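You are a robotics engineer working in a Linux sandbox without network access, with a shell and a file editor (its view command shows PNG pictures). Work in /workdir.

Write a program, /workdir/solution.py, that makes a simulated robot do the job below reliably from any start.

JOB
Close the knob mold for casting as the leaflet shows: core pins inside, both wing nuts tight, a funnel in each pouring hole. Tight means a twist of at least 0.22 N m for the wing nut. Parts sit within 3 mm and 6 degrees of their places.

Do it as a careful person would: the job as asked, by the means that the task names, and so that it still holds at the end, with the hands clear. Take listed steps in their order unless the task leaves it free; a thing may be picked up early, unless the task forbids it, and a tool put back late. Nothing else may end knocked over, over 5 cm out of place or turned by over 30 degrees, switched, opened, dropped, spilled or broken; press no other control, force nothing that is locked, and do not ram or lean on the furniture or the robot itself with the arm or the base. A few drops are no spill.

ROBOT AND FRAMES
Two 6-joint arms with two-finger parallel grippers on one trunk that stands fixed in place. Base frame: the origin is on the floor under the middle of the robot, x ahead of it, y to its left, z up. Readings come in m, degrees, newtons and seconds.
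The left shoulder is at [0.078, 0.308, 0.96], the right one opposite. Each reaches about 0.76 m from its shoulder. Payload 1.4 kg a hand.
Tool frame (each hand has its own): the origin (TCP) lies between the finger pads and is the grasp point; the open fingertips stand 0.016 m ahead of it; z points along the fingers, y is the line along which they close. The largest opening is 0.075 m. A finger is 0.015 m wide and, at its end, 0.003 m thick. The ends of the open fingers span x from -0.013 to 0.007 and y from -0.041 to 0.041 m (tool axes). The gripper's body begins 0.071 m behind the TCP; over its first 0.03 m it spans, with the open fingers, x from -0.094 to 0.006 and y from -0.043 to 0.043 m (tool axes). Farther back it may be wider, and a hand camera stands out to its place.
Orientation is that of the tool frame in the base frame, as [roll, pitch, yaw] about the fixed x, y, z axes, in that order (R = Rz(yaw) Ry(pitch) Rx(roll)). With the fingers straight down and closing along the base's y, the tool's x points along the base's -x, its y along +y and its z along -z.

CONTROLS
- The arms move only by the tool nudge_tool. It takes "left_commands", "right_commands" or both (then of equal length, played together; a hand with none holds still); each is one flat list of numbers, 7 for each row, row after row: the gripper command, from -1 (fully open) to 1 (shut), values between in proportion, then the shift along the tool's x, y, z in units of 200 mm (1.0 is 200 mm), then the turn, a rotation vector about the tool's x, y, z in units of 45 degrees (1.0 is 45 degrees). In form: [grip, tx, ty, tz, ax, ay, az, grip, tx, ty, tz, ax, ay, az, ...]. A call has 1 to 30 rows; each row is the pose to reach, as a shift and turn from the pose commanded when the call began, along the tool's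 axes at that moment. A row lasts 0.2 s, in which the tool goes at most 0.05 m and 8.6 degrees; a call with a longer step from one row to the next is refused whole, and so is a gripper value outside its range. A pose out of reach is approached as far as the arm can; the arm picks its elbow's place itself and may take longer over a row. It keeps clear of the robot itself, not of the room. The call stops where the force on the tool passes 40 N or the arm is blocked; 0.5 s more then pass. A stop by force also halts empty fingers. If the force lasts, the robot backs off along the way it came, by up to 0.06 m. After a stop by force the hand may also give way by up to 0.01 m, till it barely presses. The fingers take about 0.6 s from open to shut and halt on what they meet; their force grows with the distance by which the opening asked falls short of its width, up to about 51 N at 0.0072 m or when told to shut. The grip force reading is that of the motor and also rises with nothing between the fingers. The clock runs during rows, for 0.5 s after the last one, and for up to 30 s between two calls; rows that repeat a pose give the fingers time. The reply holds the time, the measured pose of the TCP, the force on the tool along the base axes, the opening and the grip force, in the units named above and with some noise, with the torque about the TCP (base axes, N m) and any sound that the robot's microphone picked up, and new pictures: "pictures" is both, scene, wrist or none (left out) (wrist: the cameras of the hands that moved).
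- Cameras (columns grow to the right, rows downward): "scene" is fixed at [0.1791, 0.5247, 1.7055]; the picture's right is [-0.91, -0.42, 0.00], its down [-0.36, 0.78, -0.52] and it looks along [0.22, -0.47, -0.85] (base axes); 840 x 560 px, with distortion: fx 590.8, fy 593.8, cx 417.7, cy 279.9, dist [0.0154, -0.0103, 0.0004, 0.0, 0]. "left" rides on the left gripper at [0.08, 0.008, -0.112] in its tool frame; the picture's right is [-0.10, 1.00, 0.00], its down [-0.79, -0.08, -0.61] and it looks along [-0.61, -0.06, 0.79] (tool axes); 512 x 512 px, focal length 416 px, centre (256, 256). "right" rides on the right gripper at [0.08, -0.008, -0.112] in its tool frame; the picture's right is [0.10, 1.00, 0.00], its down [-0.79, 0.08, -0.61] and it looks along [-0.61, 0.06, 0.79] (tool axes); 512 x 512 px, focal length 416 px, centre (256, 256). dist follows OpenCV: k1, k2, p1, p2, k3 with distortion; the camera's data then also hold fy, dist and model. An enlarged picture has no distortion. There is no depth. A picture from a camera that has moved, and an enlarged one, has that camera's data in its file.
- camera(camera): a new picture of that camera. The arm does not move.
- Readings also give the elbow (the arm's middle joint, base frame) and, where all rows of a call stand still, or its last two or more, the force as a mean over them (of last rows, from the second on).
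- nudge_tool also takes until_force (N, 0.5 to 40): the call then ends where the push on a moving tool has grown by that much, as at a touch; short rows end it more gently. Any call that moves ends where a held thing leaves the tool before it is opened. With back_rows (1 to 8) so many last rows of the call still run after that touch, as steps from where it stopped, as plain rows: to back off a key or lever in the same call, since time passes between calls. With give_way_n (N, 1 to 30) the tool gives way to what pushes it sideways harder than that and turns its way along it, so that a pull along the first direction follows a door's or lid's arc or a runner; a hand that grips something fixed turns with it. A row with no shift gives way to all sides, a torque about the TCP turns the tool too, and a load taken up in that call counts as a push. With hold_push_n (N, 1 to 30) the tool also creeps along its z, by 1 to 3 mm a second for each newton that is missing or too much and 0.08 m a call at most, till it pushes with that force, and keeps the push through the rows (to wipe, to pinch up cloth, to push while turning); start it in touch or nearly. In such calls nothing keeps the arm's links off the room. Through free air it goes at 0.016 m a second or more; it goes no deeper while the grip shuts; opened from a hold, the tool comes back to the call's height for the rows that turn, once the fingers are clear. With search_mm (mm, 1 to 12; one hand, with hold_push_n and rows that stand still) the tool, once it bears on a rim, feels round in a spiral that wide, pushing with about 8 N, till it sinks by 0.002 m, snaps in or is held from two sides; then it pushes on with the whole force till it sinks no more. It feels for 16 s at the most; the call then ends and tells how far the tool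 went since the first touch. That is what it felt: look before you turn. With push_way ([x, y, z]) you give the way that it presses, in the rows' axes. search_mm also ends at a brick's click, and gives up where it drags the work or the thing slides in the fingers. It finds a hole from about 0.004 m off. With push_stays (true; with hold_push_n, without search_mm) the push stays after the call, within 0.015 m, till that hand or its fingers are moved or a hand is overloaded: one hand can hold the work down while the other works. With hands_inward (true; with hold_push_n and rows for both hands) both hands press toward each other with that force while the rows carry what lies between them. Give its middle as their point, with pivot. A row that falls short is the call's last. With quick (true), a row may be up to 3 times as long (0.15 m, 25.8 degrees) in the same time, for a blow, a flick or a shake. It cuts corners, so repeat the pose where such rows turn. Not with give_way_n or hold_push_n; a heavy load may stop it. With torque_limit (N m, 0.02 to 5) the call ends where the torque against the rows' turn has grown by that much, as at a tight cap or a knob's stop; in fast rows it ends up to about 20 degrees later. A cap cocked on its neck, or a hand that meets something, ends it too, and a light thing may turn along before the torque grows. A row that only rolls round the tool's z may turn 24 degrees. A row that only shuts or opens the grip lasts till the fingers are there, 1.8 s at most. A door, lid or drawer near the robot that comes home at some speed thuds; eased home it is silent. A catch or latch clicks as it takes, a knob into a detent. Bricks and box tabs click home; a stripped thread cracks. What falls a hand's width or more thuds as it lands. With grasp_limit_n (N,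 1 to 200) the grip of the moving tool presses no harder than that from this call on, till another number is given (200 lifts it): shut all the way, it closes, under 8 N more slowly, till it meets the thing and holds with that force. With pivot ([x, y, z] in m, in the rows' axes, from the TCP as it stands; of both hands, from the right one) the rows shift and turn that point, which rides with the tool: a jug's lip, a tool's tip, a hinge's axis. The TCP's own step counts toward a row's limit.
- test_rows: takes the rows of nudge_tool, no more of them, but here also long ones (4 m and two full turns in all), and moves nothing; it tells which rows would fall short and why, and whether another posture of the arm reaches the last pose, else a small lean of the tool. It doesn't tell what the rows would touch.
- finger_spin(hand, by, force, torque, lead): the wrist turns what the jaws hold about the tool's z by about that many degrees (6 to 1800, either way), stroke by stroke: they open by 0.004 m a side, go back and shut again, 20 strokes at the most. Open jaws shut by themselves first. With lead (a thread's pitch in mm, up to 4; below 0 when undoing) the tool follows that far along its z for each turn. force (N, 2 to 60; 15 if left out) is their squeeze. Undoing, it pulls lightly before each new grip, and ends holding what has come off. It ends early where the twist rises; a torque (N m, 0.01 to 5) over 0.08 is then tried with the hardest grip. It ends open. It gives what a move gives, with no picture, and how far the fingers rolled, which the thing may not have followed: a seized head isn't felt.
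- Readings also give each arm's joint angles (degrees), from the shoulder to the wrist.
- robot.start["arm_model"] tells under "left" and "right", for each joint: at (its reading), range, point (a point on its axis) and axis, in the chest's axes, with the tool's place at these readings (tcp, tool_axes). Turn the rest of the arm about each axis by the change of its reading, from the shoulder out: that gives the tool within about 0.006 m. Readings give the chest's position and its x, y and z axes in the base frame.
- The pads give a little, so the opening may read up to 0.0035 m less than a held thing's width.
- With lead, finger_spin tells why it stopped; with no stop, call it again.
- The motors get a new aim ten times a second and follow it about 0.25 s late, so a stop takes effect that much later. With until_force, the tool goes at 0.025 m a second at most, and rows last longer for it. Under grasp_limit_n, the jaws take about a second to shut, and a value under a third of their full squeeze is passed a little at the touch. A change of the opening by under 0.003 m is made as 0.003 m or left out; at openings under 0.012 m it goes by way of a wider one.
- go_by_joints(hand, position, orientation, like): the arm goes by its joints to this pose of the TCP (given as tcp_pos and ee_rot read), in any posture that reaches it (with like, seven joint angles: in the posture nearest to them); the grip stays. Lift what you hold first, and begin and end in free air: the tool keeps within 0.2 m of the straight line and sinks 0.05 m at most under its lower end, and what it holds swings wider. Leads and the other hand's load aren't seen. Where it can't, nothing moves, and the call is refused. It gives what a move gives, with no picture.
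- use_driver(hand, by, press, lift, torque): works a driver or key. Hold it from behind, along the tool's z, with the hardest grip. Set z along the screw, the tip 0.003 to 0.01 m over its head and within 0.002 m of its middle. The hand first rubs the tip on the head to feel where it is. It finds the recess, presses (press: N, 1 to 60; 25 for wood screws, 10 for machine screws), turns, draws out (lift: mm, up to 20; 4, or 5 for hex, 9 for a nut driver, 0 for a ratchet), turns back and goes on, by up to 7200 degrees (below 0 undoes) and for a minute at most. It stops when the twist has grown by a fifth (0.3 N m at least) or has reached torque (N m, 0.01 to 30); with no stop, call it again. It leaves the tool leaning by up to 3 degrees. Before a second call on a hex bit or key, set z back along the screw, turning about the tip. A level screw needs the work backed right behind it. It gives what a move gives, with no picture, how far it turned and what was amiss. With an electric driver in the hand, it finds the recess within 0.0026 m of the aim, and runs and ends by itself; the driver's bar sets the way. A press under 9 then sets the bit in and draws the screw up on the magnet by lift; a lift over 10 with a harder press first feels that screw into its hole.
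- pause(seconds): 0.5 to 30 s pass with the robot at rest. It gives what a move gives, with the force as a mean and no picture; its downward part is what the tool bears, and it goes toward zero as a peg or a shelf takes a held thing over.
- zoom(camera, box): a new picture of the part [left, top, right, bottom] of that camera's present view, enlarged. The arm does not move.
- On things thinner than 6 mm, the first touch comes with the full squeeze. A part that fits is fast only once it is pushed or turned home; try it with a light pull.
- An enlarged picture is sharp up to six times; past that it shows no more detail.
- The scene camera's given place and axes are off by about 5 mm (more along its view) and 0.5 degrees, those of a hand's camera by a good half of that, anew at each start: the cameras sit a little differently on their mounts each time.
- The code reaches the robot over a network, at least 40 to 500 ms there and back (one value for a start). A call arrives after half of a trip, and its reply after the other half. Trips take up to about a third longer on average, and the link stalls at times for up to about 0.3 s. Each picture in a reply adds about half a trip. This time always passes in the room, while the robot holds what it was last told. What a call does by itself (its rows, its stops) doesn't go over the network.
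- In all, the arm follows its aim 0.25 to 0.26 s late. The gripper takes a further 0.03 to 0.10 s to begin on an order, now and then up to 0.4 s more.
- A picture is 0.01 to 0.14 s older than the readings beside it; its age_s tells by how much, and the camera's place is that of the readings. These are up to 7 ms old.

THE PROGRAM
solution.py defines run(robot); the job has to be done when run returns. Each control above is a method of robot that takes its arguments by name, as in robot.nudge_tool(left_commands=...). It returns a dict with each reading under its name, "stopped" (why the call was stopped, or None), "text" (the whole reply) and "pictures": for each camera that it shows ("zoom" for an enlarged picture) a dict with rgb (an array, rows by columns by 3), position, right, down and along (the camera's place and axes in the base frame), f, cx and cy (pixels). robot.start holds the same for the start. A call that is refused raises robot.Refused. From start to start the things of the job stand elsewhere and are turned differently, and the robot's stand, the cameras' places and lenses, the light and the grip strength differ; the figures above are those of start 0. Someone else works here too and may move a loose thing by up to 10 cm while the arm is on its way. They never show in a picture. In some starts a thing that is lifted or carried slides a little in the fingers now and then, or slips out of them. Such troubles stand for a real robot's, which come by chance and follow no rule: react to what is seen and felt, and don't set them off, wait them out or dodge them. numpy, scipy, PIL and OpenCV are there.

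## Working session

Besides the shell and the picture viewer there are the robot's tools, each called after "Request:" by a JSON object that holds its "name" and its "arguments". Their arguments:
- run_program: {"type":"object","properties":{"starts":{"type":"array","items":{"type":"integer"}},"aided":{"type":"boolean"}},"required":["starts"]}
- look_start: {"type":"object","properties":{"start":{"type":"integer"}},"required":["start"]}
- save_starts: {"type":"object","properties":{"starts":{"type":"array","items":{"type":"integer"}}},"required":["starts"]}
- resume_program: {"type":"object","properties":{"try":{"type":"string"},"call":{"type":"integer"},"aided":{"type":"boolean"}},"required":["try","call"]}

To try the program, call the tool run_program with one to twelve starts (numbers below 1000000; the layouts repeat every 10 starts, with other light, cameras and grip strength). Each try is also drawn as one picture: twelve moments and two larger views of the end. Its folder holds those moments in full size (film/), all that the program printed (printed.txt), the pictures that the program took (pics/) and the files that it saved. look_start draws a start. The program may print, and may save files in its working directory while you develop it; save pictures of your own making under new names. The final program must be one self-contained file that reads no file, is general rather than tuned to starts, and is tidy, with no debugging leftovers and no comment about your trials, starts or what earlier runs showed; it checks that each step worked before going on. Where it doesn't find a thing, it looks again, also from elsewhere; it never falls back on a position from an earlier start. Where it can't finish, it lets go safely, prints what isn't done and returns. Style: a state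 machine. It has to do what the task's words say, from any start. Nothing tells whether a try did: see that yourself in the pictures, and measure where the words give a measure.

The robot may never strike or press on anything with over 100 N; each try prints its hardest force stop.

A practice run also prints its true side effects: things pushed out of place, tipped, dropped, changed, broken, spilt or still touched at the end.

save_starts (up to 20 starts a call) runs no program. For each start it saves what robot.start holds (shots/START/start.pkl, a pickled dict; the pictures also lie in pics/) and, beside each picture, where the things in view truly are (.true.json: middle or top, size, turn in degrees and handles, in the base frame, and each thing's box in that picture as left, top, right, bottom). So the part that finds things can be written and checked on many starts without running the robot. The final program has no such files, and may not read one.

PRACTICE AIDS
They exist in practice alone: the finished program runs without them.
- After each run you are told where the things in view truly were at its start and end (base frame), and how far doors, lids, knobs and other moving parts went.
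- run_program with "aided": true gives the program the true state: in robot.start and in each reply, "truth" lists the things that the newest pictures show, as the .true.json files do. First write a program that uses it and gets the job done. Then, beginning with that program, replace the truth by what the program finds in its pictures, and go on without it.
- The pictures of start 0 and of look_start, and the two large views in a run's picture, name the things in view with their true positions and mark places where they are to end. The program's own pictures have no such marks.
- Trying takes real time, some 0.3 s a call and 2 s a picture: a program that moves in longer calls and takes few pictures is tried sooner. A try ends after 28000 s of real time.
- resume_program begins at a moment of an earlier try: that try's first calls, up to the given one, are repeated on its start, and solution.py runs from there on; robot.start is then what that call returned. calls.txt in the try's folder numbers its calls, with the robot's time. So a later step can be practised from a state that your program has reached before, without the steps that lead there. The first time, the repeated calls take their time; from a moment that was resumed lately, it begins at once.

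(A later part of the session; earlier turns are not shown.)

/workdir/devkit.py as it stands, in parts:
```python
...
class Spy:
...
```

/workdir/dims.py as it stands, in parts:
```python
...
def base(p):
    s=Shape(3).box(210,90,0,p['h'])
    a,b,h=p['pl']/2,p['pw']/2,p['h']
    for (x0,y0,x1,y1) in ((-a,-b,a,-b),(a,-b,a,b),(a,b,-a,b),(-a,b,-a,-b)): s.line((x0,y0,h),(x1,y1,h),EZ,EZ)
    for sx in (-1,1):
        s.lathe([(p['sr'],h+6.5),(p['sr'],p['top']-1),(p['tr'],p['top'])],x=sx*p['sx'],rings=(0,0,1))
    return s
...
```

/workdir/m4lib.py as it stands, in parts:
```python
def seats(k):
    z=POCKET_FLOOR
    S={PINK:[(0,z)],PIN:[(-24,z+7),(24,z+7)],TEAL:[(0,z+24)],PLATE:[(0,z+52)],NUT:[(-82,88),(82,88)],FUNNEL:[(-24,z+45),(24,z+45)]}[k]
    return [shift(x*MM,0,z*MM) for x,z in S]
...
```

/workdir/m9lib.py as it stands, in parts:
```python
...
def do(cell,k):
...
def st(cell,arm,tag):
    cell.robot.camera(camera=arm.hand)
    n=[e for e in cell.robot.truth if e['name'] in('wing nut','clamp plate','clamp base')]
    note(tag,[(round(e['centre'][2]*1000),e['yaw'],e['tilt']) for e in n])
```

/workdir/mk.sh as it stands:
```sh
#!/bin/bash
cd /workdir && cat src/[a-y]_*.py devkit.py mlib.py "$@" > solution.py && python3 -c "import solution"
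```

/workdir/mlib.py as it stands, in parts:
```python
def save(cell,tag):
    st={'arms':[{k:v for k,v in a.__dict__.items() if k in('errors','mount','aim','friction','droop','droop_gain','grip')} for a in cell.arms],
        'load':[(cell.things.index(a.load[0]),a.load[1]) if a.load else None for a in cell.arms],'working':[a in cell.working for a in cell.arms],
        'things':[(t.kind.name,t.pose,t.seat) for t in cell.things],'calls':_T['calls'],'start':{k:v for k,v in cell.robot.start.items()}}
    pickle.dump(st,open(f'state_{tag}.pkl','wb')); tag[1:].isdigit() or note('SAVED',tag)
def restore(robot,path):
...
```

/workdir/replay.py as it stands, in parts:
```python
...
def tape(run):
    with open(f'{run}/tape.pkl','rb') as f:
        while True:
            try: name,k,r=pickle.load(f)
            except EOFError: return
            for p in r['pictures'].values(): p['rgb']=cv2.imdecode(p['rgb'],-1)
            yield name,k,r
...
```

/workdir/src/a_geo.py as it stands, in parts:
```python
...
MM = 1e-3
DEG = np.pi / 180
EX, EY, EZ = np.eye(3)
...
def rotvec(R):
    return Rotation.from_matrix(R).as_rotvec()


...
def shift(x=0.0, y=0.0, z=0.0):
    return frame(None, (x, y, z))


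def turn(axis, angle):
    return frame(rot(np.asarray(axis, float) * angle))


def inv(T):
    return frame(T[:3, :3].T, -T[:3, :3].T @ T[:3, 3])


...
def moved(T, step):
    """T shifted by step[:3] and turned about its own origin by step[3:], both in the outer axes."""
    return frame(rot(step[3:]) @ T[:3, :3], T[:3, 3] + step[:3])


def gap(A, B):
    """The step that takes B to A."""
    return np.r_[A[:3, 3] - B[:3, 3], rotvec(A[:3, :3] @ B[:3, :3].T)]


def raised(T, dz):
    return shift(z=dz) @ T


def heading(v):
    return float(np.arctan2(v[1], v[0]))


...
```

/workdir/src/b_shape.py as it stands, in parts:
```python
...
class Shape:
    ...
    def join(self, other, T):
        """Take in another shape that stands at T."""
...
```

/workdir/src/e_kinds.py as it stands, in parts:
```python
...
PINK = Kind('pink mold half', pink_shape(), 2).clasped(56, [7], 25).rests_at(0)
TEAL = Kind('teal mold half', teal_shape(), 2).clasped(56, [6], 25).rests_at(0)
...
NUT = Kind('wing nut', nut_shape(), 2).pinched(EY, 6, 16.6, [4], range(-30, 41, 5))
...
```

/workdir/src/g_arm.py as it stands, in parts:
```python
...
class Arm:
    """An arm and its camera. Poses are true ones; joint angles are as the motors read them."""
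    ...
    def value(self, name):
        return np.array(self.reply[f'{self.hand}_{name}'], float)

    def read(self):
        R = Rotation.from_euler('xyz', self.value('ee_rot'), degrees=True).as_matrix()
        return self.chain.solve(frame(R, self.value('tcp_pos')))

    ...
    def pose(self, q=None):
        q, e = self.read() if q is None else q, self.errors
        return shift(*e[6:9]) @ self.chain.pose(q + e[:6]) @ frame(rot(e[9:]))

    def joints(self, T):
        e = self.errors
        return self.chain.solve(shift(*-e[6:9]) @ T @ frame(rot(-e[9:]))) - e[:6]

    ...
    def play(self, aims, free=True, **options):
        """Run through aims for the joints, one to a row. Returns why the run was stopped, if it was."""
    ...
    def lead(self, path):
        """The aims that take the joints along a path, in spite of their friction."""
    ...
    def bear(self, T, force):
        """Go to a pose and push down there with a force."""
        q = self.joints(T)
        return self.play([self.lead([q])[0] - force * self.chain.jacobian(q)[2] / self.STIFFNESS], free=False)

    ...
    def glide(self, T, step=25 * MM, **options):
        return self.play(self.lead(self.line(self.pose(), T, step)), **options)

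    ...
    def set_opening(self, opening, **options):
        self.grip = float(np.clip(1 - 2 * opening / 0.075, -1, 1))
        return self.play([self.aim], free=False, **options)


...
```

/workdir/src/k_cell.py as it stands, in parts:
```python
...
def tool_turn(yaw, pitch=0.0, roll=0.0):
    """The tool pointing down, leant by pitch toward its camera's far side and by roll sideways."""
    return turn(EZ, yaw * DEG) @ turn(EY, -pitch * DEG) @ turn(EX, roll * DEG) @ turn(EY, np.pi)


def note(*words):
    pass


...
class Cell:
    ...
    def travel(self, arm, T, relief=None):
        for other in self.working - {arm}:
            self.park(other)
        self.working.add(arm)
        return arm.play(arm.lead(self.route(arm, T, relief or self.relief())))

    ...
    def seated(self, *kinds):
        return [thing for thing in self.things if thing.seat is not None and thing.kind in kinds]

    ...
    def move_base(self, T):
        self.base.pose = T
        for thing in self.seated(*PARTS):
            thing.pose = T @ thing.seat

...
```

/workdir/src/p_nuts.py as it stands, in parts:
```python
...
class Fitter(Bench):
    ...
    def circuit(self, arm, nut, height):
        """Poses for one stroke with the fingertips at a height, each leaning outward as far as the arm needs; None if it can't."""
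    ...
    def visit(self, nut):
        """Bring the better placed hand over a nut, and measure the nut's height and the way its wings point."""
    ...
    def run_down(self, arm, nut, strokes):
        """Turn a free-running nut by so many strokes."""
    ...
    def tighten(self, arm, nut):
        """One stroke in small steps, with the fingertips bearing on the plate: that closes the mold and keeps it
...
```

```bash
cd /workdir; grep SAVED runs/022_start27/log.txt; ls runs/022_start27/*.pkl; cat > m11.py <<'E'
Job=Fitter
def twist(cell,arm,nut,sign,top,h,span=220,fine=False):
    poses=cell.circuit(arm,nut,h)[::sign]
    behind=[(heading(T[:3,1])-heading(nut.pose[:3,0]))%np.pi for T in poses]
    poses=poses[next(i for i,a in enumerate(behind) if 70*DEG<a<110*DEG):]
    cell.travel(arm,raised(poses[0],.03)); arm.glide(poses[0],12*MM); arm.set_opening(.021)
    path=[moved(a,gap(b,a)*i/8) for a,b in zip(poses,poses[1:]) for i in range(8)]; log=[]; at=8; mz=0
    while at<min(len(path),span/1.875):
        arm.bear(path[at],0); mz=arm.value('wrist_torque')[2]*sign
        log.append('%.0f:%.2f/%.0f'%(heading(arm.pose()[:3,1])/DEG,mz,arm.value('finger_force')))
        if mz>top: break
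        at+=1 if mz>.14 else 2 if fine else 4
    note(sign,' '.join(log))
    e=arm.pose()@turn(EZ,-18*DEG*sign)
    for _ in range(3):
        if not arm.play(arm.lead(arm.joints(np.array([e,raised(e,.015),raised(e,.035)]))),free=False): break
    arm.grip=1-2*.026/.075
    cell.visit(nut); st(cell,arm,'st')
    return mz>top
def run(robot):
    robot=Spy(robot); cell=restore(robot,'/workdir/runs/022_start27/state_teal.pkl')
    for t in cell.seated(PINK,TEAL): t.seat=t.kind.seats[0]@shift(-0.0007,0)
    cell.move_base(cell.base.pose); cell.LOWEST=0.06
    NUT.seats=NUT.seats[:1]
    do(cell,NUT); nut=cell.seated(NUT)[0]
    for n in (6,5):
        arm=cell.visit(nut); nut.seat[2,3]=0.084-(0 if n==6 else 0.0035); cell.run_down(arm,nut,n); st(cell,arm,'st')
    arm=cell.visit(nut); save(cell,'bare'); h=0.078
    for i in range(7):
        if twist(cell,arm,nut,1,.36,h+.005): break
        h-=.0006
    twist(cell,arm,nut,-1,.36,h+.005,100,True)
E
./mk.sh m9lib.py m11.py
```

```text
[55 142s] SAVED pink
[108 216s] SAVED core
[139 272s] SAVED teal
[164 316s] SAVED clamp
runs/022_start27/state_clamp.pkl
runs/022_start27/state_core.pkl
runs/022_start27/state_pink.pkl
runs/022_start27/state_teal.pkl
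runs/022_start27/tape.pkl
```

Request:
{"name": "resume_program", "arguments": {"try": "022_start27", "call": 139, "aided": true}}

```text
start 27: the program ran to its end; ended at 632 s after 216 calls; force stops 0; side effects: none; picture: runs/039_start27/film.png
truly, at the start (base frame, m): pink mold half middle [0.245, 0.315, 0.765], turned 51.0 degrees; teal mold half middle [0.507, 0.372, 0.765], turned -13.0 degrees; clamp plate middle [0.485, -0.105, 0.766], turned -90.0 degrees; core pin middle [0.417, 0.311, 0.766], turned -25.0 degrees; small funnel middle [0.387, -0.221, 0.773], turned -106.0 degrees; core pin middle [0.242, 0.13, 0.766], turned -57.0 degrees; small funnel middle [0.216, 0.028, 0.762], turned 160.0 degrees; wing nut middle [0.304, -0.131, 0.759], turned -162.0 degrees; wing nut middle [0.271, 0.084, 0.759], turned -11.0 degrees; clamp base middle [0.375, 0.085, 0.795], turned -90.0 degrees; mold project board middle [0.385, 0.085, 0.755], turned -90.0 degrees; mold leaflet middle [0.691, -0.016, 0.873], turned -82.0 degrees; green t-shirt middle [0.565, -0.424, 0.775], its own corners (two of the hem, then the upper outer ends) [[0.522, -0.424, 0.745], [0.565, -0.44, 0.745], [0.614, -0.504, 0.745], [0.554, -0.318, 0.747]], the middle of its top edge [0.616, -0.399, 0.745], 20% lying open
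truly, at the end (base frame, m): pink mold half middle [0.376, 0.086, 0.78], turned -91.0 degrees; teal mold half middle [0.376, 0.086, 0.804], turned -91.0 degrees; clamp plate middle [0.485, -0.105, 0.766], turned -90.0 degrees; core pin middle [0.376, 0.11, 0.789], turned -89.0 degrees; small funnel middle [0.387, -0.221, 0.773], turned -106.0 degrees; small funnel middle [0.216, 0.028, 0.762], turned 160.0 degrees; wing nut middle [0.377, 0.168, 0.84], turned 114.0 degrees; wing nut middle [0.274, 0.084, 0.759], turned -11.0 degrees; clamp base middle [0.376, 0.086, 0.795], turned -91.0 degrees; mold project board middle [0.385, 0.085, 0.755], turned -90.0 degrees; mold leaflet middle [0.691, -0.016, 0.873], turned -82.0 degrees; green t-shirt middle [0.565, -0.424, 0.775], its own corners (two of the hem, then the upper outer ends) [[0.522, -0.424, 0.745], [0.565, -0.44, 0.745], [0.614, -0.504, 0.745], [0.554, -0.318, 0.747]], the middle of its top edge [0.616, -0.399, 0.745], 20% lying open; shirt basket middle [0.57, -0.42, 0.765], turned -90.0 degrees
```

```bash
cd /workdir; cut -c1-700 runs/039*/log.txt | grep -v "mold\|left the tool\|stroke\|hover" | tail -42; tail -3 runs/039*/printed.txt
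```

```text
[139 0s] plan wing nut left 8.84 False w 0.044 lean put 40 part tilt 20
[141 281s] spot wing nut 0.825 261 [2.7 -4.1 2.9 -5.3 16.8 -1.4]
[141 281s] approach [3. -4. 2.9 -0.1 -0. -1.4] lean 30.1
[144 286s] closed 0.0411 53.8 [-1.2 -0.8 0.8 -0.2 -0. -0.4]
[146 288s] load 0.772 232 0.772 [1.3 1.2 -2.5 -2.4 0.7 -2.8]
[146 288s] plan wing nut left 8.11 False w 0.044 lean put 40.1 part tilt 20
[150 305s] relay [-0.2 -0.8 -2.2 0.1 -0.1 -0.2] [-1.1, 0.0, 1.3]
[154 308s] spot wing nut 0.887 198 [0.9 1.5 1.2 3.2 0.5 -179.4]
[154 308s] plan wing nut left 0.00446 True w 0.0166 lean put 1.09 part tilt 1.09
[156 314s] spot wing nut 0.779 216 [0. -1. -0.8 -0.6 1.4 -0.2]
[156 314s] approach [0.3 -0.8 -0.8 -0.6 1.4 -0.2] lean 0.662
[160 320s] closed 0.0156 54.1 [-0.6 -0.3 -0.7 0.1 0.1 -0.1]
[162 322s] load 0.837 152 1.58 [2.6 0.2 -0.5 -1.2 2.7 0.2]
[162 322s] plan wing nut left 0.00537 True w 0.0166 lean put 2.57 part tilt 1.09
[167 329s] stud 0.697 88 [0.3 0.3 0. -0. -0. 0. ]
[170 333s] gauge [-3.3 2. 6.9 -0.5 0. 0.1] [0.9, 1.9, 9.2]
[174 341s] down [-0.7 0.4 0.3 -0. 0.2 0. ] [2.4, 0.8, 3.4]
[175 342s] seat [-0.2 1. -0.2 -0. 0.2 0.1] [1.3, 0.1, 5.9]
[180 345s] PLACED wing nut 0.793 215 [-0.6 0.5 2. 0.1 -0.7 -0.4]
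[180 345s] [[376.0, 167.0, 847.0, 60.0, 0], [274.0, 83.0, 759.0, -11.0, 90]]
[180 345s] SAVED nut1
[183 352s] nut 0.767 [-82.6, -0.9, 84.7] 82.2 151
[203 412s] st [(766, -90.0, 0), (843, 96.0, 0), (759, -11.0, 90), (795, -91.0, 0)]
[206 417s] nut 0.836 [-83.1, -1.3, 82.3] 78.7 7.14
[223 464s] st [(766, -90.0, 0), (841, 96.0, 0), (759, -11.0, 90), (795, -91.0, 0)]
[226 469s] nut 0.829 [-82.9, -1.1, 79.4] 76.2 6.85
[226 469s] SAVED bare
[255 504s] 1 158:0.08/0 150:0.10/1 143:0.08/1 136:0.09/1 128:0.07/2 121:0.08/2 113:0.11/1 106:0.08/2 98:0.08/2 91:0.10/2 83:0.09/1 76:0.09/2 68:0.09/2 61:0.08/2 53:0.07/1 46:0.10/2 38:0.06/2 31:0.10/1 23:0.08/2 16:0.08/2 8:0.08/1 1:0.07/1 -7:0.10/1 -14:0.07/1 -22:0.08/1 -30:0.08/1
[259 511s] nut 0.811 [-82.5, -0.2, 77.6] 76.3 -176
[260 511s] st [(766, -90.0, 0), (840, -87.0, 0), (759, -11.0, 90), (795, -91.0, 0)]
[289 547s] 1 158:0.07/0 150:0.04/0 143:0.12/1 136:0.10/2 128:0.10/1 121:0.09/1 113:0.09/2 106:0.09/2 98:0.10/1 91:0.13/1 83:0.05/2 76:0.08/2 68:0.04/2 61:0.11/1 53:0.06/2 46:0.10/2 38:0.06/2 31:0.10/1 24:0.10/1 16:0.07/1 8:0.10/1 1:0.10/1 -7:0.10/2 -14:0.10/1 -22:0.14/0 -30:0.09/1
[293 553s] nut 0.854 [-82.6, -0.5, 77.2] 75.4 4.11
[294 553s] st [(766, -90.0, 0), (839, 93.0, 0), (759, -11.0, 90), (795, -91.0, 0)]
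[312 578s] 1 158:0.03/0 151:0.06/0 143:0.09/1 136:0.14/3 129:0.21/4 127:0.20/4 126:0.25/4 124:0.26/4 122:0.31/4 120:0.35/5 119:0.29/5 117:0.34/6 115:0.34/6 113:0.31/6 112:0.41/7
[317 585s] nut 0.757 [-82.2, 0.5, 75.4] 75.8 151
[318 585s] st [(766, -90.0, 0), (839, 59.0, 0), (759, -11.0, 90), (795, -91.0, 0)]
[350 624s] -1 -23:0.06/0 -19:-0.00/0 -15:0.03/0 -12:0.02/0 -8:0.05/0 -4:0.03/0 -0:0.09/1 3:0.13/2 6:0.32/5 7:0.26/6 9:0.33/6 11:0.30/6 13:0.35/6 15:0.35/7 17:0.33/7 18:0.29/6 20:0.25/7 23:0.23/6 25:0.18/5 27:0.16/5 29:0.14/5 33:0.09/4 37:0.11/2 39:0.12/2 44:0.07/2 48:0.09/2 52:0.11/2 56:0.09/2 59:0.09/1
[354 629s] nut 0.812 [-82.5, -0.3, 76.9] 75.5 25.9
[355 629s] st [(766, -90.0, 0), (840, 114.0, 0), (759, -11.0, 90), (795, -91.0, 0)]
```

```bash
cd /workdir; for r in 029 030 031 032 033; do echo == $r; grep -E " st |twists|stroke|PLACED|\]\]$|SAVED|turn" runs/${r}_start27/log.txt | sed 's/(823, -9[0-9].0, 0), //' | cut -c1-330 | awk '/stroke/{n++; next} {if(n) print "  strokes",n; n=0; print}' | tail -24; done
```

```text
== 029
[213 406s] PLACED wing nut 0.811 216 [-1.2 0.3 2.1 -0.9 -0.3 0.9]
[213 406s] [[376.0, 167.0, 847.0, 75.0, 0], [274.0, 83.0, 759.0, -11.0, 90]]
[213 406s] SAVED nut1
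[256 489s] PLACED wing nut 0.792 216 [-1. 0.2 2. -0. -2.2 0.2]
[256 489s] [[376.0, 167.0, 847.0, 75.0, 0], [374.0, 3.0, 847.0, 103.0, 0]]
[256 489s] SAVED nut2
  strokes 6
[282 561s] st [(843, 92.0, 0), (847, 103.0, 0), (795, -91.0, 0)]
  strokes 4
[299 607s] st [(841, 96.0, 0), (847, 103.0, 0), (795, -91.0, 0)]
  strokes 6
[324 671s] st [(841, 96.0, 0), (844, -106.0, 0), (795, -91.0, 0)]
  strokes 4
[341 717s] st [(841, 96.0, 0), (841, -105.0, 0), (795, -91.0, 0)]
[341 717s] SAVED down
== 030
[376 768s] st [(841, 96.0, 0), (841, 75.0, 0), (795, -91.0, 0)]
[376 768s] [[375.0, 85.0, 795.0, -91.0, 0]]
[411 817s] st [(840, -82.0, 0), (841, 75.0, 0), (795, -91.0, 0)]
[411 817s] [[375.0, 86.0, 795.0, -91.0, 0]]
[446 865s] st [(840, -82.0, 0), (840, -105.0, 0), (795, -91.0, 0)]
[446 865s] [[375.0, 85.0, 795.0, -91.0, 0]]
[481 914s] st [(839, 96.0, 0), (840, -105.0, 0), (795, -91.0, 0)]
[481 914s] [[375.0, 86.0, 795.0, -91.0, 0]]
[516 962s] st [(839, 95.0, 0), (839, 78.0, 0), (795, -91.0, 0)]
[516 962s] [[375.0, 86.0, 795.0, -91.0, 0]]
[536 993s] st [(839, 47.0, 0), (839, 75.0, 0), (795, -94.0, 0)]
[536 993s] [[379.0, 84.0, 795.0, -94.0, 0]]
[571 1042s] st [(839, 45.0, 0), (839, 25.0, 0), (795, -96.0, 0)]
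[571 1042s] [[379.0, 84.0, 795.0, -96.0, 0]]
[591 1076s] st [(839, 44.0, 0), (839, 21.0, 0), (795, -97.0, 0)]
[591 1076s] [[379.0, 84.0, 795.0, -97.0, 0]]
[611 1109s] st [(839, 32.0, 0), (839, 21.0, 0), (795, -97.0, 0)]
[611 1109s] [[379.0, 84.0, 795.0, -97.0, 0]]
[611 1109s] SAVED tight
== 031
  strokes 2
[352 747s] st [(841, 96.0, 0), (840, -105.0, 0), (795, -91.0, 0)]
  strokes 2
[363 775s] st [(839, 96.0, 0), (840, -105.0, 0), (795, -91.0, 0)]
[363 775s] SAVED near
[385 813s] st [(839, 95.0, 0), (840, -151.0, 0), (795, -91.0, 0)]
[385 813s] [[376.0, 85.0, 795.0, -91.0, 0]]
[423 871s] st [(839, -39.0, 0), (840, -157.0, 0), (795, -98.0, 0)]
[423 871s] [[369.0, 84.0, 795.0, -98.0, 0]]
== 032
[371 798s] st [(839, 96.0, 0), (839, 69.0, 0), (795, -91.0, 0)]
  strokes 1
[381 815s] st [(839, 79.0, 0), (839, 69.0, 0), (795, -91.0, 0)]
[406 844s] twists [0.0, 0.08, 0.07, 0.05, 0.02, 0.06, 0.08, 0.17, 0.0, 0.13, 0.2, 0.04, 0.15, 0.21, 0.28, 0.12, 0.22, 0.24, 0.4, 0.21, 0.12, 0.05, 0.53, 0.4] [5.8 0.3 1.4 -0.3 -0.8 3. ] 9.6
[411 847s] st [(839, 35.0, 0), (839, 67.0, 0), (795, -93.0, 0)]
[411 847s] left twist 0.465 turned 42.9 [[378.0, 85.0, 795.0, -93.0, 0]]
  strokes 1
[421 866s] st [(839, 35.0, 0), (839, 65.0, 0), (795, -93.0, 0)]
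[460 910s] twists [0.0, 0.07, 0.06, 0.03, 0.02, 0.03, 0.08, 0.42, 0.03, 0.37, 0.06, 0.09, 0.31, 0.05, 0.06, 0.05, 0.05, 0.03, 0.05, 0.1, 0.07, 0.12, 0.05, 0.08, 0.07, 0.08, 0.04, 0.02, 0.07, 0.03, 0.02, 0.01, 0.07, 0.02, 0.06, 0.04, 0.03, 0.04] [-0.2 -0.7 -0.6 0.3 0.2 4.5] 0.1
[464 912s] st [(839, 35.0, 0), (839, 38.0, 0), (795, -93.0, 0)]
[464 912s] left twist 0.035 turned 26.7 [[378.0, 85.0, 795.0, -93.0, 0]]
[479 938s] twists [0.0, 0.04, 0.01, 0.06, 0.03, 0.03, 0.09, 0.15, 0.29, 0.35, 0.51] [0.6 -0.6 0.6 -0.1 -0.1 2.5] 6.4
[484 941s] st [(839, 31.0, 0), (839, 37.0, 0), (795, -94.0, 0)]
[484 941s] left twist 0.43 turned 1.9 [[379.0, 85.0, 795.0, -94.0, 0]]
[500 966s] twists [0.0, 0.03, 0.03, 0.07, 0.1, 0.06, 0.05, 0.04, 0.16, 0.22, 0.5, 0.4] [0. 1.4 1.4 0.4 0.4 2.5] 6.8
[505 968s] st [(839, 31.0, 0), (839, 34.0, 0), (795, -94.0, 0)]
[505 968s] left twist 0.45 turned 1.64 [[379.0, 85.0, 795.0, -94.0, 0]]
[505 968s] SAVED tight
[528 1238s] twists [0.0, 0.01, 0.02, 0.03, 0.05, 0.04, 0.07, 0.06, 0.07, 0.46, 0.42] [-1. 2.7 -1.2 0.8 0.7 2.4] 7.1
[533 1241s] st [(839, 31.0, 0), (839, 32.0, 0), (795, -95.0, 0)]
[533 1241s] left twist 0.44 turned 0.064 [[379.0, 85.0, 795.0, -95.0, 0]]
[560 1275s] twists [0.0, 0.04, 0.05, 0.06, 0.05, 0.05, 0.04, 0.06, 0.16, 0.25, 0.12, 0.15, 0.18, 0.09, 0.21, 0.23, 0.33, 0.21, 0.26, 0.18, 0.31, 0.39, 0.39] [4.9 -1.5 1.8 -0.5 -1.1 2.3] 9.5
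[565 1279s] st [(839, -2.0, 0), (839, 32.0, 0), (795, -95.0, 0)]
[565 1279s] left twist 0.39 turned 31.4 [[380.0, 85.0, 795.0, -95.0, 0]]
== 033
[572 1059s] st [(839, -76.0, 0), (839, 34.0, 0), (795, -95.0, 0)]
[618 1132s] st [(822, -95.0, 0), (839, -76.0, 0), (839, 34.0, 0), (795, -95.0, 0)]
[650 1192s] st [(839, -76.0, 0), (839, 33.0, 0), (795, -95.0, 0)]
```

```bash
cd /workdir; python3 - <<'E'
s=open('m11.py').read()
s=s[:s.index('def run(robot)')]+'''def run(robot):
    robot=Spy(robot); wall=robot.start['clock']>985
    cell=restore(robot,'/workdir/runs/%s_start27/state_tight.pkl'%('037' if wall else '032'))
    for nut in sorted(cell.seated(NUT),key=lambda n:n.pose[1,3]):
        arm=cell.visit(nut); st(cell,arm,'st'); twist(cell,arm,nut,-1,.42,0.0767+.005,130,True)
        if wall: twist(cell,arm,nut,1,.38,0.0767+.005,180,True)
'''
open('m11.py','w').write(s)
E
./mk.sh m9lib.py m11.py
```

```text
(no output)
```

Request:
{"name": "resume_program", "arguments": {"try": "037_start27", "call": 535, "aided": true}}

```text
start 27: the program ran to its end; ended at 1119 s after 99 calls; force stops 0; side effects: none; picture: runs/040_start27/film.png
truly, at the start (base frame, m): pink mold half middle [0.245, 0.315, 0.765], turned 51.0 degrees; teal mold half middle [0.507, 0.372, 0.765], turned -13.0 degrees; clamp plate middle [0.485, -0.105, 0.766], turned -90.0 degrees; core pin middle [0.417, 0.311, 0.766], turned -25.0 degrees; small funnel middle [0.387, -0.221, 0.773], turned -106.0 degrees; core pin middle [0.242, 0.13, 0.766], turned -57.0 degrees; small funnel middle [0.216, 0.028, 0.762], turned 160.0 degrees; wing nut middle [0.304, -0.131, 0.759], turned -162.0 degrees; wing nut middle [0.271, 0.084, 0.759], turned -11.0 degrees; clamp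 base middle [0.375, 0.085, 0.795], turned -90.0 degrees; mold project board middle [0.385, 0.085, 0.755], turned -90.0 degrees; mold leaflet middle [0.691, -0.016, 0.873], turned -82.0 degrees; green t-shirt middle [0.565, -0.424, 0.775], its own corners (two of the hem, then the upper outer ends) [[0.522, -0.424, 0.745], [0.565, -0.44, 0.745], [0.614, -0.504, 0.745], [0.554, -0.318, 0.747]], the middle of its top edge [0.616, -0.399, 0.745], 20% lying open
truly, at the end (base frame, m): pink mold half middle [0.375, 0.086, 0.78], turned -92.0 degrees; teal mold half middle [0.375, 0.086, 0.804], turned -91.0 degrees; clamp plate middle [0.374, 0.086, 0.823], turned -92.0 degrees; small funnel middle [0.387, -0.221, 0.773], turned -106.0 degrees; small funnel middle [0.216, 0.028, 0.762], turned 160.0 degrees; wing nut middle [0.377, 0.167, 0.839], turned -72.0 degrees; wing nut middle [0.372, 0.003, 0.839], turned -54.0 degrees; clamp base middle [0.374, 0.085, 0.795], turned -92.0 degrees; mold project board middle [0.385, 0.085, 0.755], turned -90.0 degrees; green t-shirt middle [0.565, -0.424, 0.775], its own corners (two of the hem, then the upper outer ends) [[0.522, -0.424, 0.745], [0.565, -0.44, 0.745], [0.614, -0.504, 0.745], [0.554, -0.318, 0.747]], the middle of its top edge [0.616, -0.399, 0.745], 20% lying open; shirt basket middle [0.57, -0.42, 0.765], turned -90.0 degrees; mold leaflet middle [0.691, -0.016, 0.873], turned -82.0 degrees
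```

Request:
{"name": "resume_program", "arguments": {"try": "032_start27", "call": 505, "aided": true}}

```text
start 27: the program ran to its end; ended at 1046 s after 52 calls; force stops 0; side effects: none; picture: runs/041_start27/film.png
truly, at the start (base frame, m): pink mold half middle [0.245, 0.315, 0.765], turned 51.0 degrees; teal mold half middle [0.507, 0.372, 0.765], turned -13.0 degrees; clamp plate middle [0.485, -0.105, 0.766], turned -90.0 degrees; core pin middle [0.417, 0.311, 0.766], turned -25.0 degrees; small funnel middle [0.387, -0.221, 0.773], turned -106.0 degrees; core pin middle [0.242, 0.13, 0.766], turned -57.0 degrees; small funnel middle [0.216, 0.028, 0.762], turned 160.0 degrees; wing nut middle [0.304, -0.131, 0.759], turned -162.0 degrees; wing nut middle [0.271, 0.084, 0.759], turned -11.0 degrees; clamp base middle [0.375, 0.085, 0.795], turned -90.0 degrees; mold project board middle [0.385, 0.085, 0.755], turned -90.0 degrees; mold leaflet middle [0.691, -0.016, 0.873], turned -82.0 degrees; green t-shirt middle [0.565, -0.424, 0.775], its own corners (two of the hem, then the upper outer ends) [[0.522, -0.424, 0.745], [0.565, -0.44, 0.745], [0.614, -0.504, 0.745], [0.554, -0.318, 0.747]], the middle of its top edge [0.616, -0.399, 0.745], 20% lying open
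truly, at the end (base frame, m): pink mold half middle [0.379, 0.084, 0.78], turned -92.0 degrees; teal mold half middle [0.379, 0.084, 0.804], turned -91.0 degrees; clamp plate middle [0.378, 0.084, 0.823], turned -92.0 degrees; small funnel middle [0.387, -0.221, 0.773], turned -106.0 degrees; small funnel middle [0.216, 0.028, 0.762], turned 160.0 degrees; wing nut middle [0.381, 0.166, 0.839], turned 35.0 degrees; wing nut middle [0.376, 0.002, 0.839], turned 64.0 degrees; clamp base middle [0.379, 0.084, 0.795], turned -92.0 degrees; mold project board middle [0.385, 0.085, 0.755], turned -90.0 degrees; green t-shirt middle [0.565, -0.424, 0.775], its own corners (two of the hem, then the upper outer ends) [[0.522, -0.424, 0.745], [0.565, -0.44, 0.745], [0.614, -0.504, 0.745], [0.554, -0.318, 0.747]], the middle of its top edge [0.616, -0.399, 0.745], 20% lying open; mold leaflet middle [0.691, -0.016, 0.873], turned -82.0 degrees; shirt basket middle [0.57, -0.42, 0.765], turned -90.0 degrees
```

```bash
cd /workdir; for r in 040 041; do echo == $r; cut -c1-800 runs/${r}*/log.txt | grep -v "mold\|left the tool\|stroke\|hover\| nut " | tail -42; tail -3 runs/${r}*/printed.txt; done
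```

```text
== 040
[539 997s] st [(823, -92.0, 0), (839, -54.0, 0), (795, -91.0, 0)]
[558 1022s] -1 32:0.04/0 35:0.05/0 39:0.06/0 43:0.04/0 47:0.03/0 50:0.08/0 54:0.02/0 58:0.02/0 62:0.05/0 65:0.05/0 68:0.07/2 72:0.21/6 73:0.30/8 75:0.31/9 76:0.38/10 77:0.52/11
[564 1027s] st [(823, -91.0, 0), (839, -53.0, 0), (795, -90.0, 0)]
[579 1046s] 1 32:0.06/0 28:0.06/0 24:0.09/0 20:0.05/0 17:0.04/0 13:0.08/0 9:0.08/1 6:0.09/3 3:0.17/5 1:0.25/8 -0:0.33/10 -2:0.40/12
[585 1052s] st [(823, -92.0, 0), (839, -54.0, 0), (795, -91.0, 0)]
[589 1058s] st [(823, -92.0, 0), (839, -71.0, 0), (839, -54.0, 0), (795, -91.0, 0)]
[604 1080s] -1 22:0.06/0 26:0.06/0 30:0.07/0 34:0.06/0 38:0.05/0 41:0.04/0 45:0.02/0 49:0.06/0 51:0.20/5 53:0.29/6 54:0.41/9 55:0.49/12
[610 1086s] st [(823, -91.0, 0), (839, -71.0, 0), (839, -53.0, 0), (795, -91.0, 0)]
[628 1109s] 1 22:0.05/0 19:0.04/0 15:0.05/0 11:0.06/0 7:0.00/0 4:-0.02/0 -0:-0.01/0 -4:0.05/0 -8:0.04/0 -11:0.06/0 -15:0.16/3 -16:0.19/5 -17:0.27/7 -19:0.31/8 -20:0.49/10
[634 1116s] st [(823, -92.0, 0), (839, -72.0, 0), (839, -54.0, 0), (795, -92.0, 0)]
== 041
[509 975s] st [(823, -94.0, 0), (839, 31.0, 0), (839, 34.0, 0), (795, -94.0, 0)]
[535 1008s] -1 -44:0.05/0 -40:0.02/0 -36:0.03/0 -32:-0.00/0 -29:0.07/0 -25:0.06/2 -22:0.21/4 -20:0.21/6 -19:0.29/8 -16:0.09/2 -12:0.11/5 -10:0.31/7 -7:0.12/5 -4:0.17/6 -3:0.29/7 0:0.24/6 1:0.20/7 3:0.29/8 4:0.41/8 7:0.23/6 8:0.28/6 10:0.41/7 11:0.47/8
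[541 1014s] st [(823, -92.0, 0), (839, 33.0, 0), (839, 63.0, 0), (795, -92.0, 0)]
[545 1020s] st [(823, -92.0, 0), (839, 33.0, 0), (839, 63.0, 0), (795, -92.0, 0)]
[551 1034s] -1 -23:0.22/5 -22:0.33/8 -21:0.52/9
[557 1043s] st [(823, -92.0, 0), (839, 35.0, 0), (839, 64.0, 0), (795, -92.0, 0)]
```

```bash
cd /workdir
grep -n "wiggle" -B1 -A12 m6lib.py | head -50; grep -hE "hover|down|felt|seen|wiggle" runs/02[0-9]_start27/log.txt | cut -c1-110 | tail -48
```

```text
15-    trace(tag,views[-1],[(t.shape,t.pose),(cell.mold(),cell.base.pose)])
16:def wiggle(arm,T,r=1.5*MM,yaw=0.0):
17-    path=[shift(r*f*np.cos(a),r*f*np.sin(a))@moved(T,np.r_[0,0,0,0,0,yaw*f*np.sin(a/2)]) for a,f in zip(np.arange(14)*np.pi/3,[.5,.7,1,1,1,1,1,1,1,1,.8,.6,.3,0])]
18-    return arm.play(arm.lead(arm.joints(np.array(path))),free=False)
19-def insert(cell,arm,t,seat,P):
20-    k=t.kind; H=ENTRY[k]; block=k in (PINK,TEAL,PLATE)
21-    up=lambda mm:nearest(k,P,cell.base.pose@seat)@shift(z=mm*MM)
22-    tool=lambda mm:up(mm)@inv(arm.load[1])
23-    err=lambda:np.r_[(inv(up(0))@arm.pose()@arm.load[1])[:3,3],rotvec((inv(up(0))@arm.pose()@arm.load[1])[:3,:3])]
24-    sides=arm.sides(tool(H))
25-    for attempt in range(3):
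26-        if block:
27-            hs=[raised(shift(*(tool(H)[:3,1]*d))@tool(H),MAT_Z+0.125-up(H)[2,3]) for d in (-0.05,0.05)]
28-            A=max(hs,key=arm.room)
--
37-        if e[2]>(H-min(H,4)*0.6)*MM:
38:            wiggle(arm,tool(H-7),1.5*MM,1*DEG if block else 0); e=err(); note('wiggled',e,arm.value('ft_force').tolist())
39-        if e[2]<(H-min(H,4)*0.6)*MM: break
40-    T=shift(*(arm.pose()[:2,3]-tool(0)[:2,3]))@tool(-7 if k is not PLATE else 3)
41-    arm.glide(T,5*MM,free=False); note('seat',err(),arm.value('ft_force').tolist())
42-    if err()[2]>(1.2 if k is not PLATE else 7)*MM:
43:        wiggle(arm,raised(T,-8*MM),1*MM); note('pushed',err(),arm.value('ft_force').tolist())
44-    look(cell,arm,t,doubt=2); note('seen',err(),tr(k))
45-    arm.play([arm.read()],free=False); release(cell,arm); t.pose=up(0)
46-    v=cell.screen(arm.picture()); cell.spot_mold([v],0.006); t.pose=up(0)
47-    if not block: v=cell.screen(arm.picture(t.corners(0.02))); cell.spot_mold([v],doubt=1); t.pose=up(0)
48-    f=fit_pose([v],k.shape,t.pose,spread(2,2),3*MM,t); D=inv(up(0))@f.pose
49-    note('PLACED',k.name,f.support,np.r_[D[:3,3],rotvec(D[:3,:3])],tr(k),truth_of('base'))
50-    trace('placed',v,[(k.shape,f.pose),(cell.mold(),cell.base.pose)])
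51-    t.seat=inv(cell.base.pose)@t.pose@shift(D[0,3],D[1,3])@turn(EZ,heading(D[:3,0]))
52-def do(cell,k):
53-    for t in [t for t in cell.things if t.kind is k and t.seat is None]:
54-        free=goals(cell,k)
55-        for i in range(4):
[220 416s] down [0.4 0.8 5.4 0.1 0.2 -0.1] [-0.1, -0.5, 6.6]
[221 420s] wiggled [-0.4 1.3 6.1 1. -0.2 0.1] [2.0, -1.7, 4.2]
[228 427s] hover [-0.5 0.2 7.6 0.3 0. -0.2]
[231 431s] hover [-0.5 -1. 6.6 -0.3 0.1 0.1]
[234 434s] hover [-1.3 -0.3 9. -0. 0.5 -0.2]
[237 438s] hover [1.1 0.9 5.2 -0.1 -0.7 0.3]
[238 442s] down [-0.8 0.4 1. 0.4 0.5 0.1] [-0.7, 1.5, 4.4]
[241 443s] seen [-1. 0.9 1.6 0. -0.9 -0.2] [[376.0, 167.0, 847.0, -90.0, 0], [274.0, 84.0, 759.0, -11.0, 90]]
[196 388s] hover [1.3 0.5 7.5 0.1 -0.1 -0.3]
[199 392s] hover [-0.1 0.2 7.5 0.1 -0.2 0.1]
[200 395s] down [1.2 -0.2 6.7 -0.1 -0.7 -0.1] [0.6, -1.6, 9.0]
[203 399s] wiggled [1.4 0.1 7.5 -0.4 -1. 0.3] [1.7, -0.9, 5.2]
[206 402s] hover [-0.9 -0.7 6.4 0.2 0.1 -0.2]
[209 406s] hover [-0.6 -0. 5.7 -0. -0.2 0.1]
[210 409s] down [1. 0.4 -0.1 0. -0.1 -0.2] [1.5, -1.8, 4.3]
[264 524s] hover [-1.1 0.6 7. -0. 0. -0.2]
[267 527s] hover [0.5 -0.2 7.7 0.1 0. 0.1]
[268 531s] down [-0.8 -0.8 2.3 0. 0.2 0.1] [1.3, 0.2, 4.7]
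[271 534s] wiggled [-0.9 0.3 2.4 -0. -0.1 0.2] [0.5, -0.7, 2.1]
[274 538s] hover [1.2 -1.6 7.7 -0. 0.1 0. ]
[277 541s] hover [-0.7 -0.7 7.3 -0.1 0. 0.1]
[280 545s] hover [0.2 0.7 7.7 -0.2 -0.1 0.1]
[281 548s] down [0.6 0.6 6.8 -0. -0.2 -0.1] [1.4, -0.3, 9.9]
[284 552s] wiggled [2. 0.9 7.5 -0.1 -0.9 0. ] [3.0, -1.2, 5.4]
[291 560s] hover [-0.1 0.2 7.4 -0.1 -0.3 0.1]
[292 564s] down [1.8 -0.4 6.7 -0.2 -0. -0.2] [1.9, 1.2, 8.8]
[295 567s] wiggled [1.8 -0.1 7.4 -0.1 -0.3 0.1] [1.7, -2.1, 5.6]
[298 571s] hover [0.4 0.8 6.3 -0.2 0.2 0. ]
[301 574s] hover [-1.1 -0.6 7.4 0.4 -0.1 -0.1]
[304 578s] hover [2.2 -0.9 7.3 0.1 0. 0.1]
[307 581s] hover [0.1 -0.4 6.9 -0. 0.2 0. ]
[308 584s] down [-1.5 0.5 3. 0. 0.2 -0.3] [1.3, 0.7, 7.1]
[311 588s] wiggled [-1.6 0.9 3.4 0.1 -0.1 0.1] [3.5, -1.1, 3.5]
[318 597s] hover [-0.3 0.2 6.8 -0.2 0.2 -0.3]
[319 600s] down [1. 0.6 5.8 -0. -0.3 0.1] [2.0, 0.0, 9.3]
[322 604s] wiggled [0.9 0.7 7.1 -0.2 -0.5 0.3] [3.6, -1.3, 5.5]
[325 607s] hover [1.4 1.5 7.2 0. -0.2 0.2]
[328 611s] hover [0.3 0.2 7. -0. 0.1 -0.3]
[329 614s] down [-0.8 -1.5 6.3 -0.2 -0.3 0.1] [1.0, 0.3, 9.5]
[332 618s] wiggled [-0.9 -1.3 7. -0.1 -0.8 0.3] [3.3, -0.2, 5.3]
[200 391s] hover [-1.5 0.5 6.8 -0. 0.3 -0.2]
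[203 395s] hover [-0.2 1.3 5.5 -0.1 0.1 -0. ]
[206 398s] hover [0. -0.2 7.5 0. 0.2 0.1]
[207 402s] down [-0.7 -0.3 0. 0. -0.3 0.1] [2.3, 0.6, 2.7]
[246 477s] hover [-0.7 -1. 5.4 -0.2 0.2 0.1]
[249 481s] hover [0.2 -0.1 7.5 -0.2 0.1 -0.2]
[250 485s] down [-0.4 -0.5 0.4 -0.1 -0.1 0. ] [1.7, 0.4, 3.8]
[341 717s] SAVED down
```

```bash
cd /workdir; python3 - <<'E'
import replay,numpy as np
for i,(n,k,r) in enumerate(replay.tape('runs/037_start27')):
    c=363+i
    if n=='nudge_tool' and 612<=c<=640 and 'left_commands' in k: print(c,r['left_tcp_pos'],r['left_ee_rot'],r['left_joint angles'],r['left_elbow'],r['left_opening'])
E
python3 - <<'E'
import pickle
s=pickle.load(open('/workdir/shots/7/start.pkl','rb')); print(s.keys()); print({k:v for k,v in s['arm_model']['left'].items()})
E
ls runs/037_start27/film
```

```text
613 [0.2176, 0.0199, 0.8361] [-178.3, 4.7, 107.4] [60.9, 23.7, 0.0, 109.1, 43.0, 87.4, -11.7] [0.1208, 0.1901, 1.2021] 0.0476
615 [0.2101, 0.0082, 0.8236] [-178.7, 6.1, 104.5] [63.1, 25.1, 0.0, 110.2, 39.1, 87.4, -12.4] [0.1201, 0.1821, 1.1991] 0.0476
616 [0.21, 0.0083, 0.8236] [-178.6, 6.1, 104.4] [63.1, 25.1, 0.0, 110.2, 39.1, 87.4, -12.4] [0.1201, 0.1821, 1.1991] 0.0476
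617 [0.2088, 0.0084, 0.8226] [-178.5, 6.0, 104.1] [63.3, 25.2, 0.0, 110.3, 39.0, 87.3, -12.5] [0.1201, 0.1821, 1.1991] 0.0
618 [0.2077, 0.0094, 0.8217] [-178.6, 5.8, 104.1] [63.4, 25.2, 0.0, 110.6, 38.9, 87.4, -12.5] [0.1189, 0.1819, 1.1991] 0.0479
619 [0.2044, 0.0132, 0.8629] [-178.1, 4.8, 103.8] [63.5, 21.0, 0.0, 106.2, 48.5, 87.1, -12.6] [0.1109, 0.1969, 1.2059] 0.0479
620 [0.2011, 0.0059, 0.8449] [-178.4, 5.7, 102.8] [64.6, 22.9, 0.0, 108.0, 43.9, 87.2, -12.5] [0.113, 0.189, 1.2029] 0.0479
622 [0.2004, 0.006, 0.8426] [-178.3, 5.4, 102.8] [64.7, 23.2, 0.0, 108.0, 43.8, 87.2, -12.5] [0.1129, 0.1881, 1.2031] 0.0479
623 [0.2003, 0.0061, 0.8426] [-178.3, 5.4, 102.8] [64.7, 23.2, 0.0, 108.0, 43.8, 87.2, -12.5] [0.1129, 0.1881, 1.2031] 0.0479
624 [0.2007, 0.0058, 0.8423] [-178.3, 5.6, 102.8] [64.7, 23.2, 0.0, 108.1, 43.6, 87.1, -12.5] [0.1129, 0.1881, 1.2031] 0.0
625 [0.2001, 0.007, 0.8413] [-178.3, 5.4, 102.8] [64.7, 23.2, 0.0, 108.4, 43.5, 87.1, -12.5] [0.1129, 0.1881, 1.2031] 0.0476
626 [0.2013, 0.0081, 0.8907] [-178.4, 5.5, 103.0] [64.5, 18.9, 0.0, 102.3, 53.8, 87.2, -12.5] [0.1051, 0.2053, 1.2101] 0.0476
627 [0.2009, 0.0013, 0.8437] [-178.7, 6.4, 102.8] [65.0, 23.2, 0.0, 107.8, 43.1, 87.4, -12.2] [0.1119, 0.1881, 1.203] 0.0476
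629 [0.2008, 0.0015, 0.8434] [-178.7, 6.3, 102.7] [65.0, 23.2, 0.0, 107.8, 43.1, 87.4, -12.2] [0.112, 0.1872, 1.203] 0.0476
630 [0.2007, 0.0015, 0.8433] [-178.7, 6.3, 102.7] [65.0, 23.2, 0.0, 107.8, 43.1, 87.4, -12.2] [0.112, 0.1872, 1.203] 0.0476
631 [0.2002, 0.0016, 0.8422] [-178.8, 6.3, 102.9] [65.1, 23.2, 0.0, 108.1, 42.8, 87.5, -12.0] [0.112, 0.1872, 1.203] 0.0
632 [0.1999, 0.0018, 0.8418] [-178.9, 6.3, 102.7] [65.2, 23.2, 0.0, 108.2, 42.7, 87.6, -12.0] [0.112, 0.1872, 1.203] 0.0476
633 [0.1996, 0.0025, 0.8914] [-179.0, 6.2, 102.7] [65.3, 18.9, 0.0, 102.0, 53.2, 87.7, -12.0] [0.1039, 0.2039, 1.2099] 0.0476
634 [0.2006, 0.0011, 0.8401] [-179.0, 6.5, 103.0] [65.2, 23.4, 0.0, 108.4, 42.1, 87.6, -11.7] [0.1121, 0.1872, 1.2021] 0.0476
636 [0.2006, 0.0011, 0.84] [-179.0, 6.5, 103.0] [65.2, 23.4, 0.0, 108.4, 42.1, 87.7, -11.7] [0.1121, 0.1872, 1.2021] 0.0476
637 [0.2005, 0.0012, 0.84] [-178.9, 6.5, 103.0] [65.2, 23.4, 0.0, 108.4, 42.1, 87.7, -11.7] [0.1121, 0.1872, 1.2021] 0.0476
638 [0.1998, 0.0025, 0.8377] [-178.9, 6.2, 103.0] [65.2, 23.6, 0.0, 108.7, 41.9, 87.6, -11.8] [0.1129, 0.1859, 1.2021] 0.0
639 [0.1998, 0.0023, 0.8377] [-178.9, 6.2, 103.0] [65.2, 23.6, 0.0, 108.7, 41.9, 87.6, -11.8] [0.1129, 0.1859, 1.2021] 0.0479
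640 [0.1996, 0.005, 0.8883] [-178.9, 6.0, 102.9] [65.1, 18.9, 0.0, 102.9, 52.6, 87.7, -11.9] [0.1039, 0.204, 1.2099] 0.0479
dict_keys(['stopped', 'text', 'clock', 'left_tcp_pos', 'left_ee_rot', 'left_ft_force', 'left_wrist_torque', 'left_opening', 'left_finger_force', 'left_joint angles', 'left_elbow', 'right_tcp_pos', 'right_ee_rot', 'right_ft_force', 'right_wrist_torque', 'right_opening', 'right_finger_force', 'right_joint angles', 'right_elbow', 'chest position', 'chest axes', 'pictures', 'arm_model'])
{'at': [28.65, 11.04, 0.0, 93.51, 74.33, 89.37, 28.38], 'range': [[-148.0, 173.0], [-88.0, 118.0], [0.0, 0.0], [2.0, 175.0], [-88.0, 88.0], [2.0, 178.0], [-118.0, 118.0]], 'point': [[0.06, 0.3, -0.0409], [0.0775, 0.2904, 0.0], [0.0775, 0.2904, 0.0], [0.1219, 0.2662, 0.2591], [0.3432, 0.1453, 0.2557], [0.3792, 0.1256, 0.1824], [0.3449, 0.1439, 0.1464]], 'axis': [[0.0, 0.0, -1.0], [0.4794, 0.8776, 0.0], [0.0, 0.0, 0.0], [0.4794, 0.8776, 0.0], [0.4794, 0.8776, 0.0], [0.8774, -0.4793, 0.0197], [-0.012, 0.0191, 0.9997]], 'slides': [False, False, False, False, False, False, False], 'tcp': [0.3025, 0.1416, 0.0149], 'tool_axes': [[-0.9999, 0.0047, -0.012], [0.0049, 0.9998, -0.0191], [0.012, -0.0191, -0.9997]]}
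00_775s.png
01_817s.png
02_864s.png
03_864s.png
04_910s.png
05_958s.png
06_1015s.png
07_1069s.png
08_1125s.png
09_1125s.png
10_1185s.png
11_1228s.png
```

View /workdir/runs/037_start27/film.png

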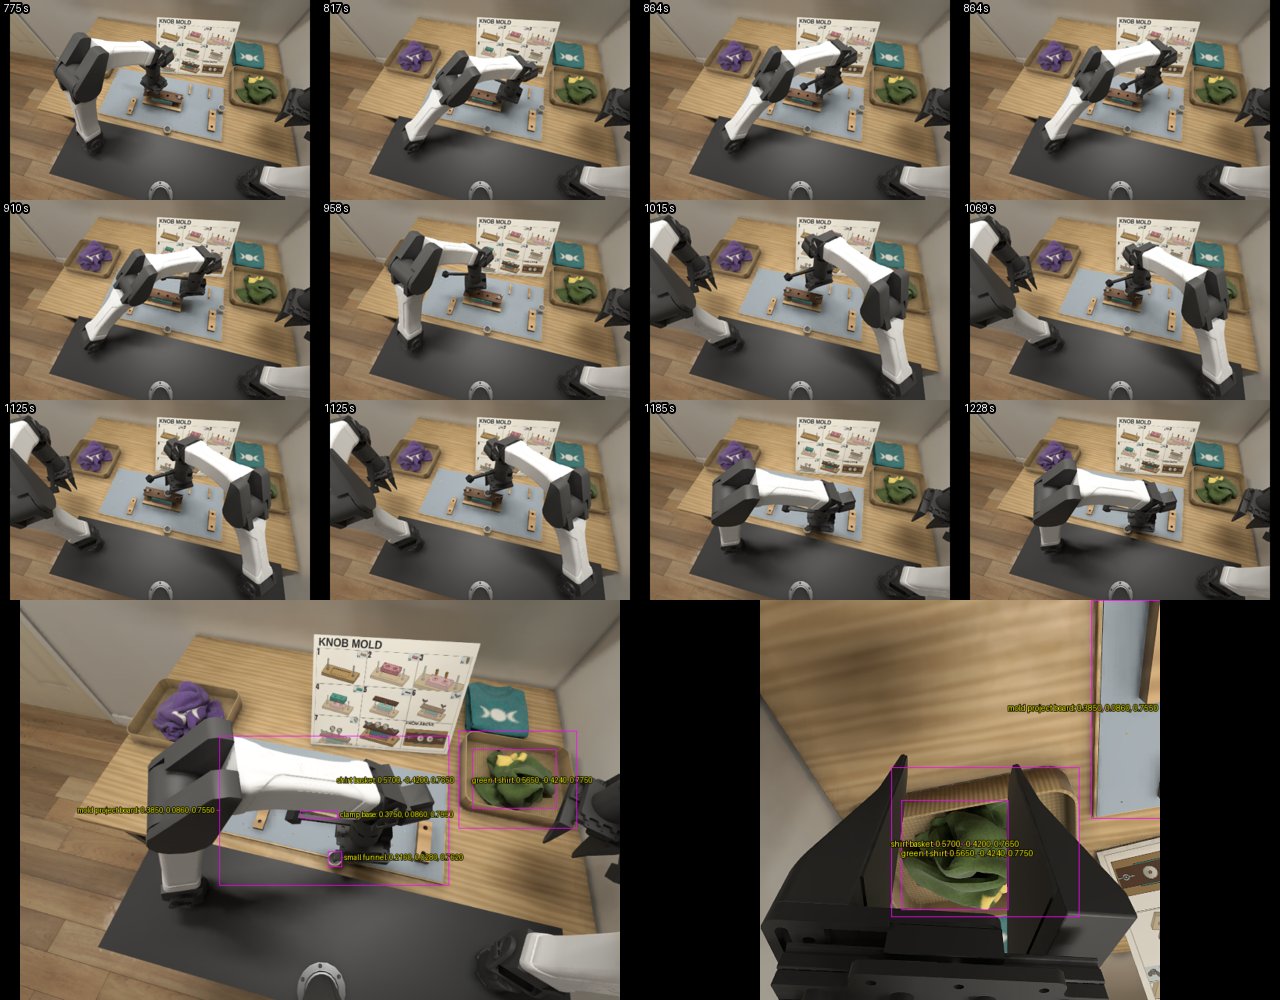

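```bash
cd /workdir; cat > m11.py <<'E'
def run(robot):
    arm=Arm(robot,'left'); T0=arm.chain.pose(arm.read()); out=[]
    for y,yaw,pitch,z in product((0.03,0.15),(-130,-100,-70,-40,-10,20),(-20,0,20),(0.77,0.82,0.87,0.92)):
        if y>0.1 and (pitch or z>0.85): continue
        P=[shift(x,y,z)@tool_turn(yaw,pitch) for x in np.arange(0.33,0.095,-0.01)]
        rows=[(-0.3,*(S[:3,3]/0.2),*(rotvec(S[:3,:3])/(45*DEG))) for S in [inv(T0)@T for T in [raised(P[0],1.0-z)]+P]]
        try: t=robot.test_rows(left_commands=np.ravel(rows).tolist())['text']
        except robot.Refused as e: t='REF '+str(e)
        out.append((y,yaw,pitch,z,t))
    pickle.dump(out,open('probe.pkl','wb'))
E
./mk.sh m11.py
```

```text
(no output)
```

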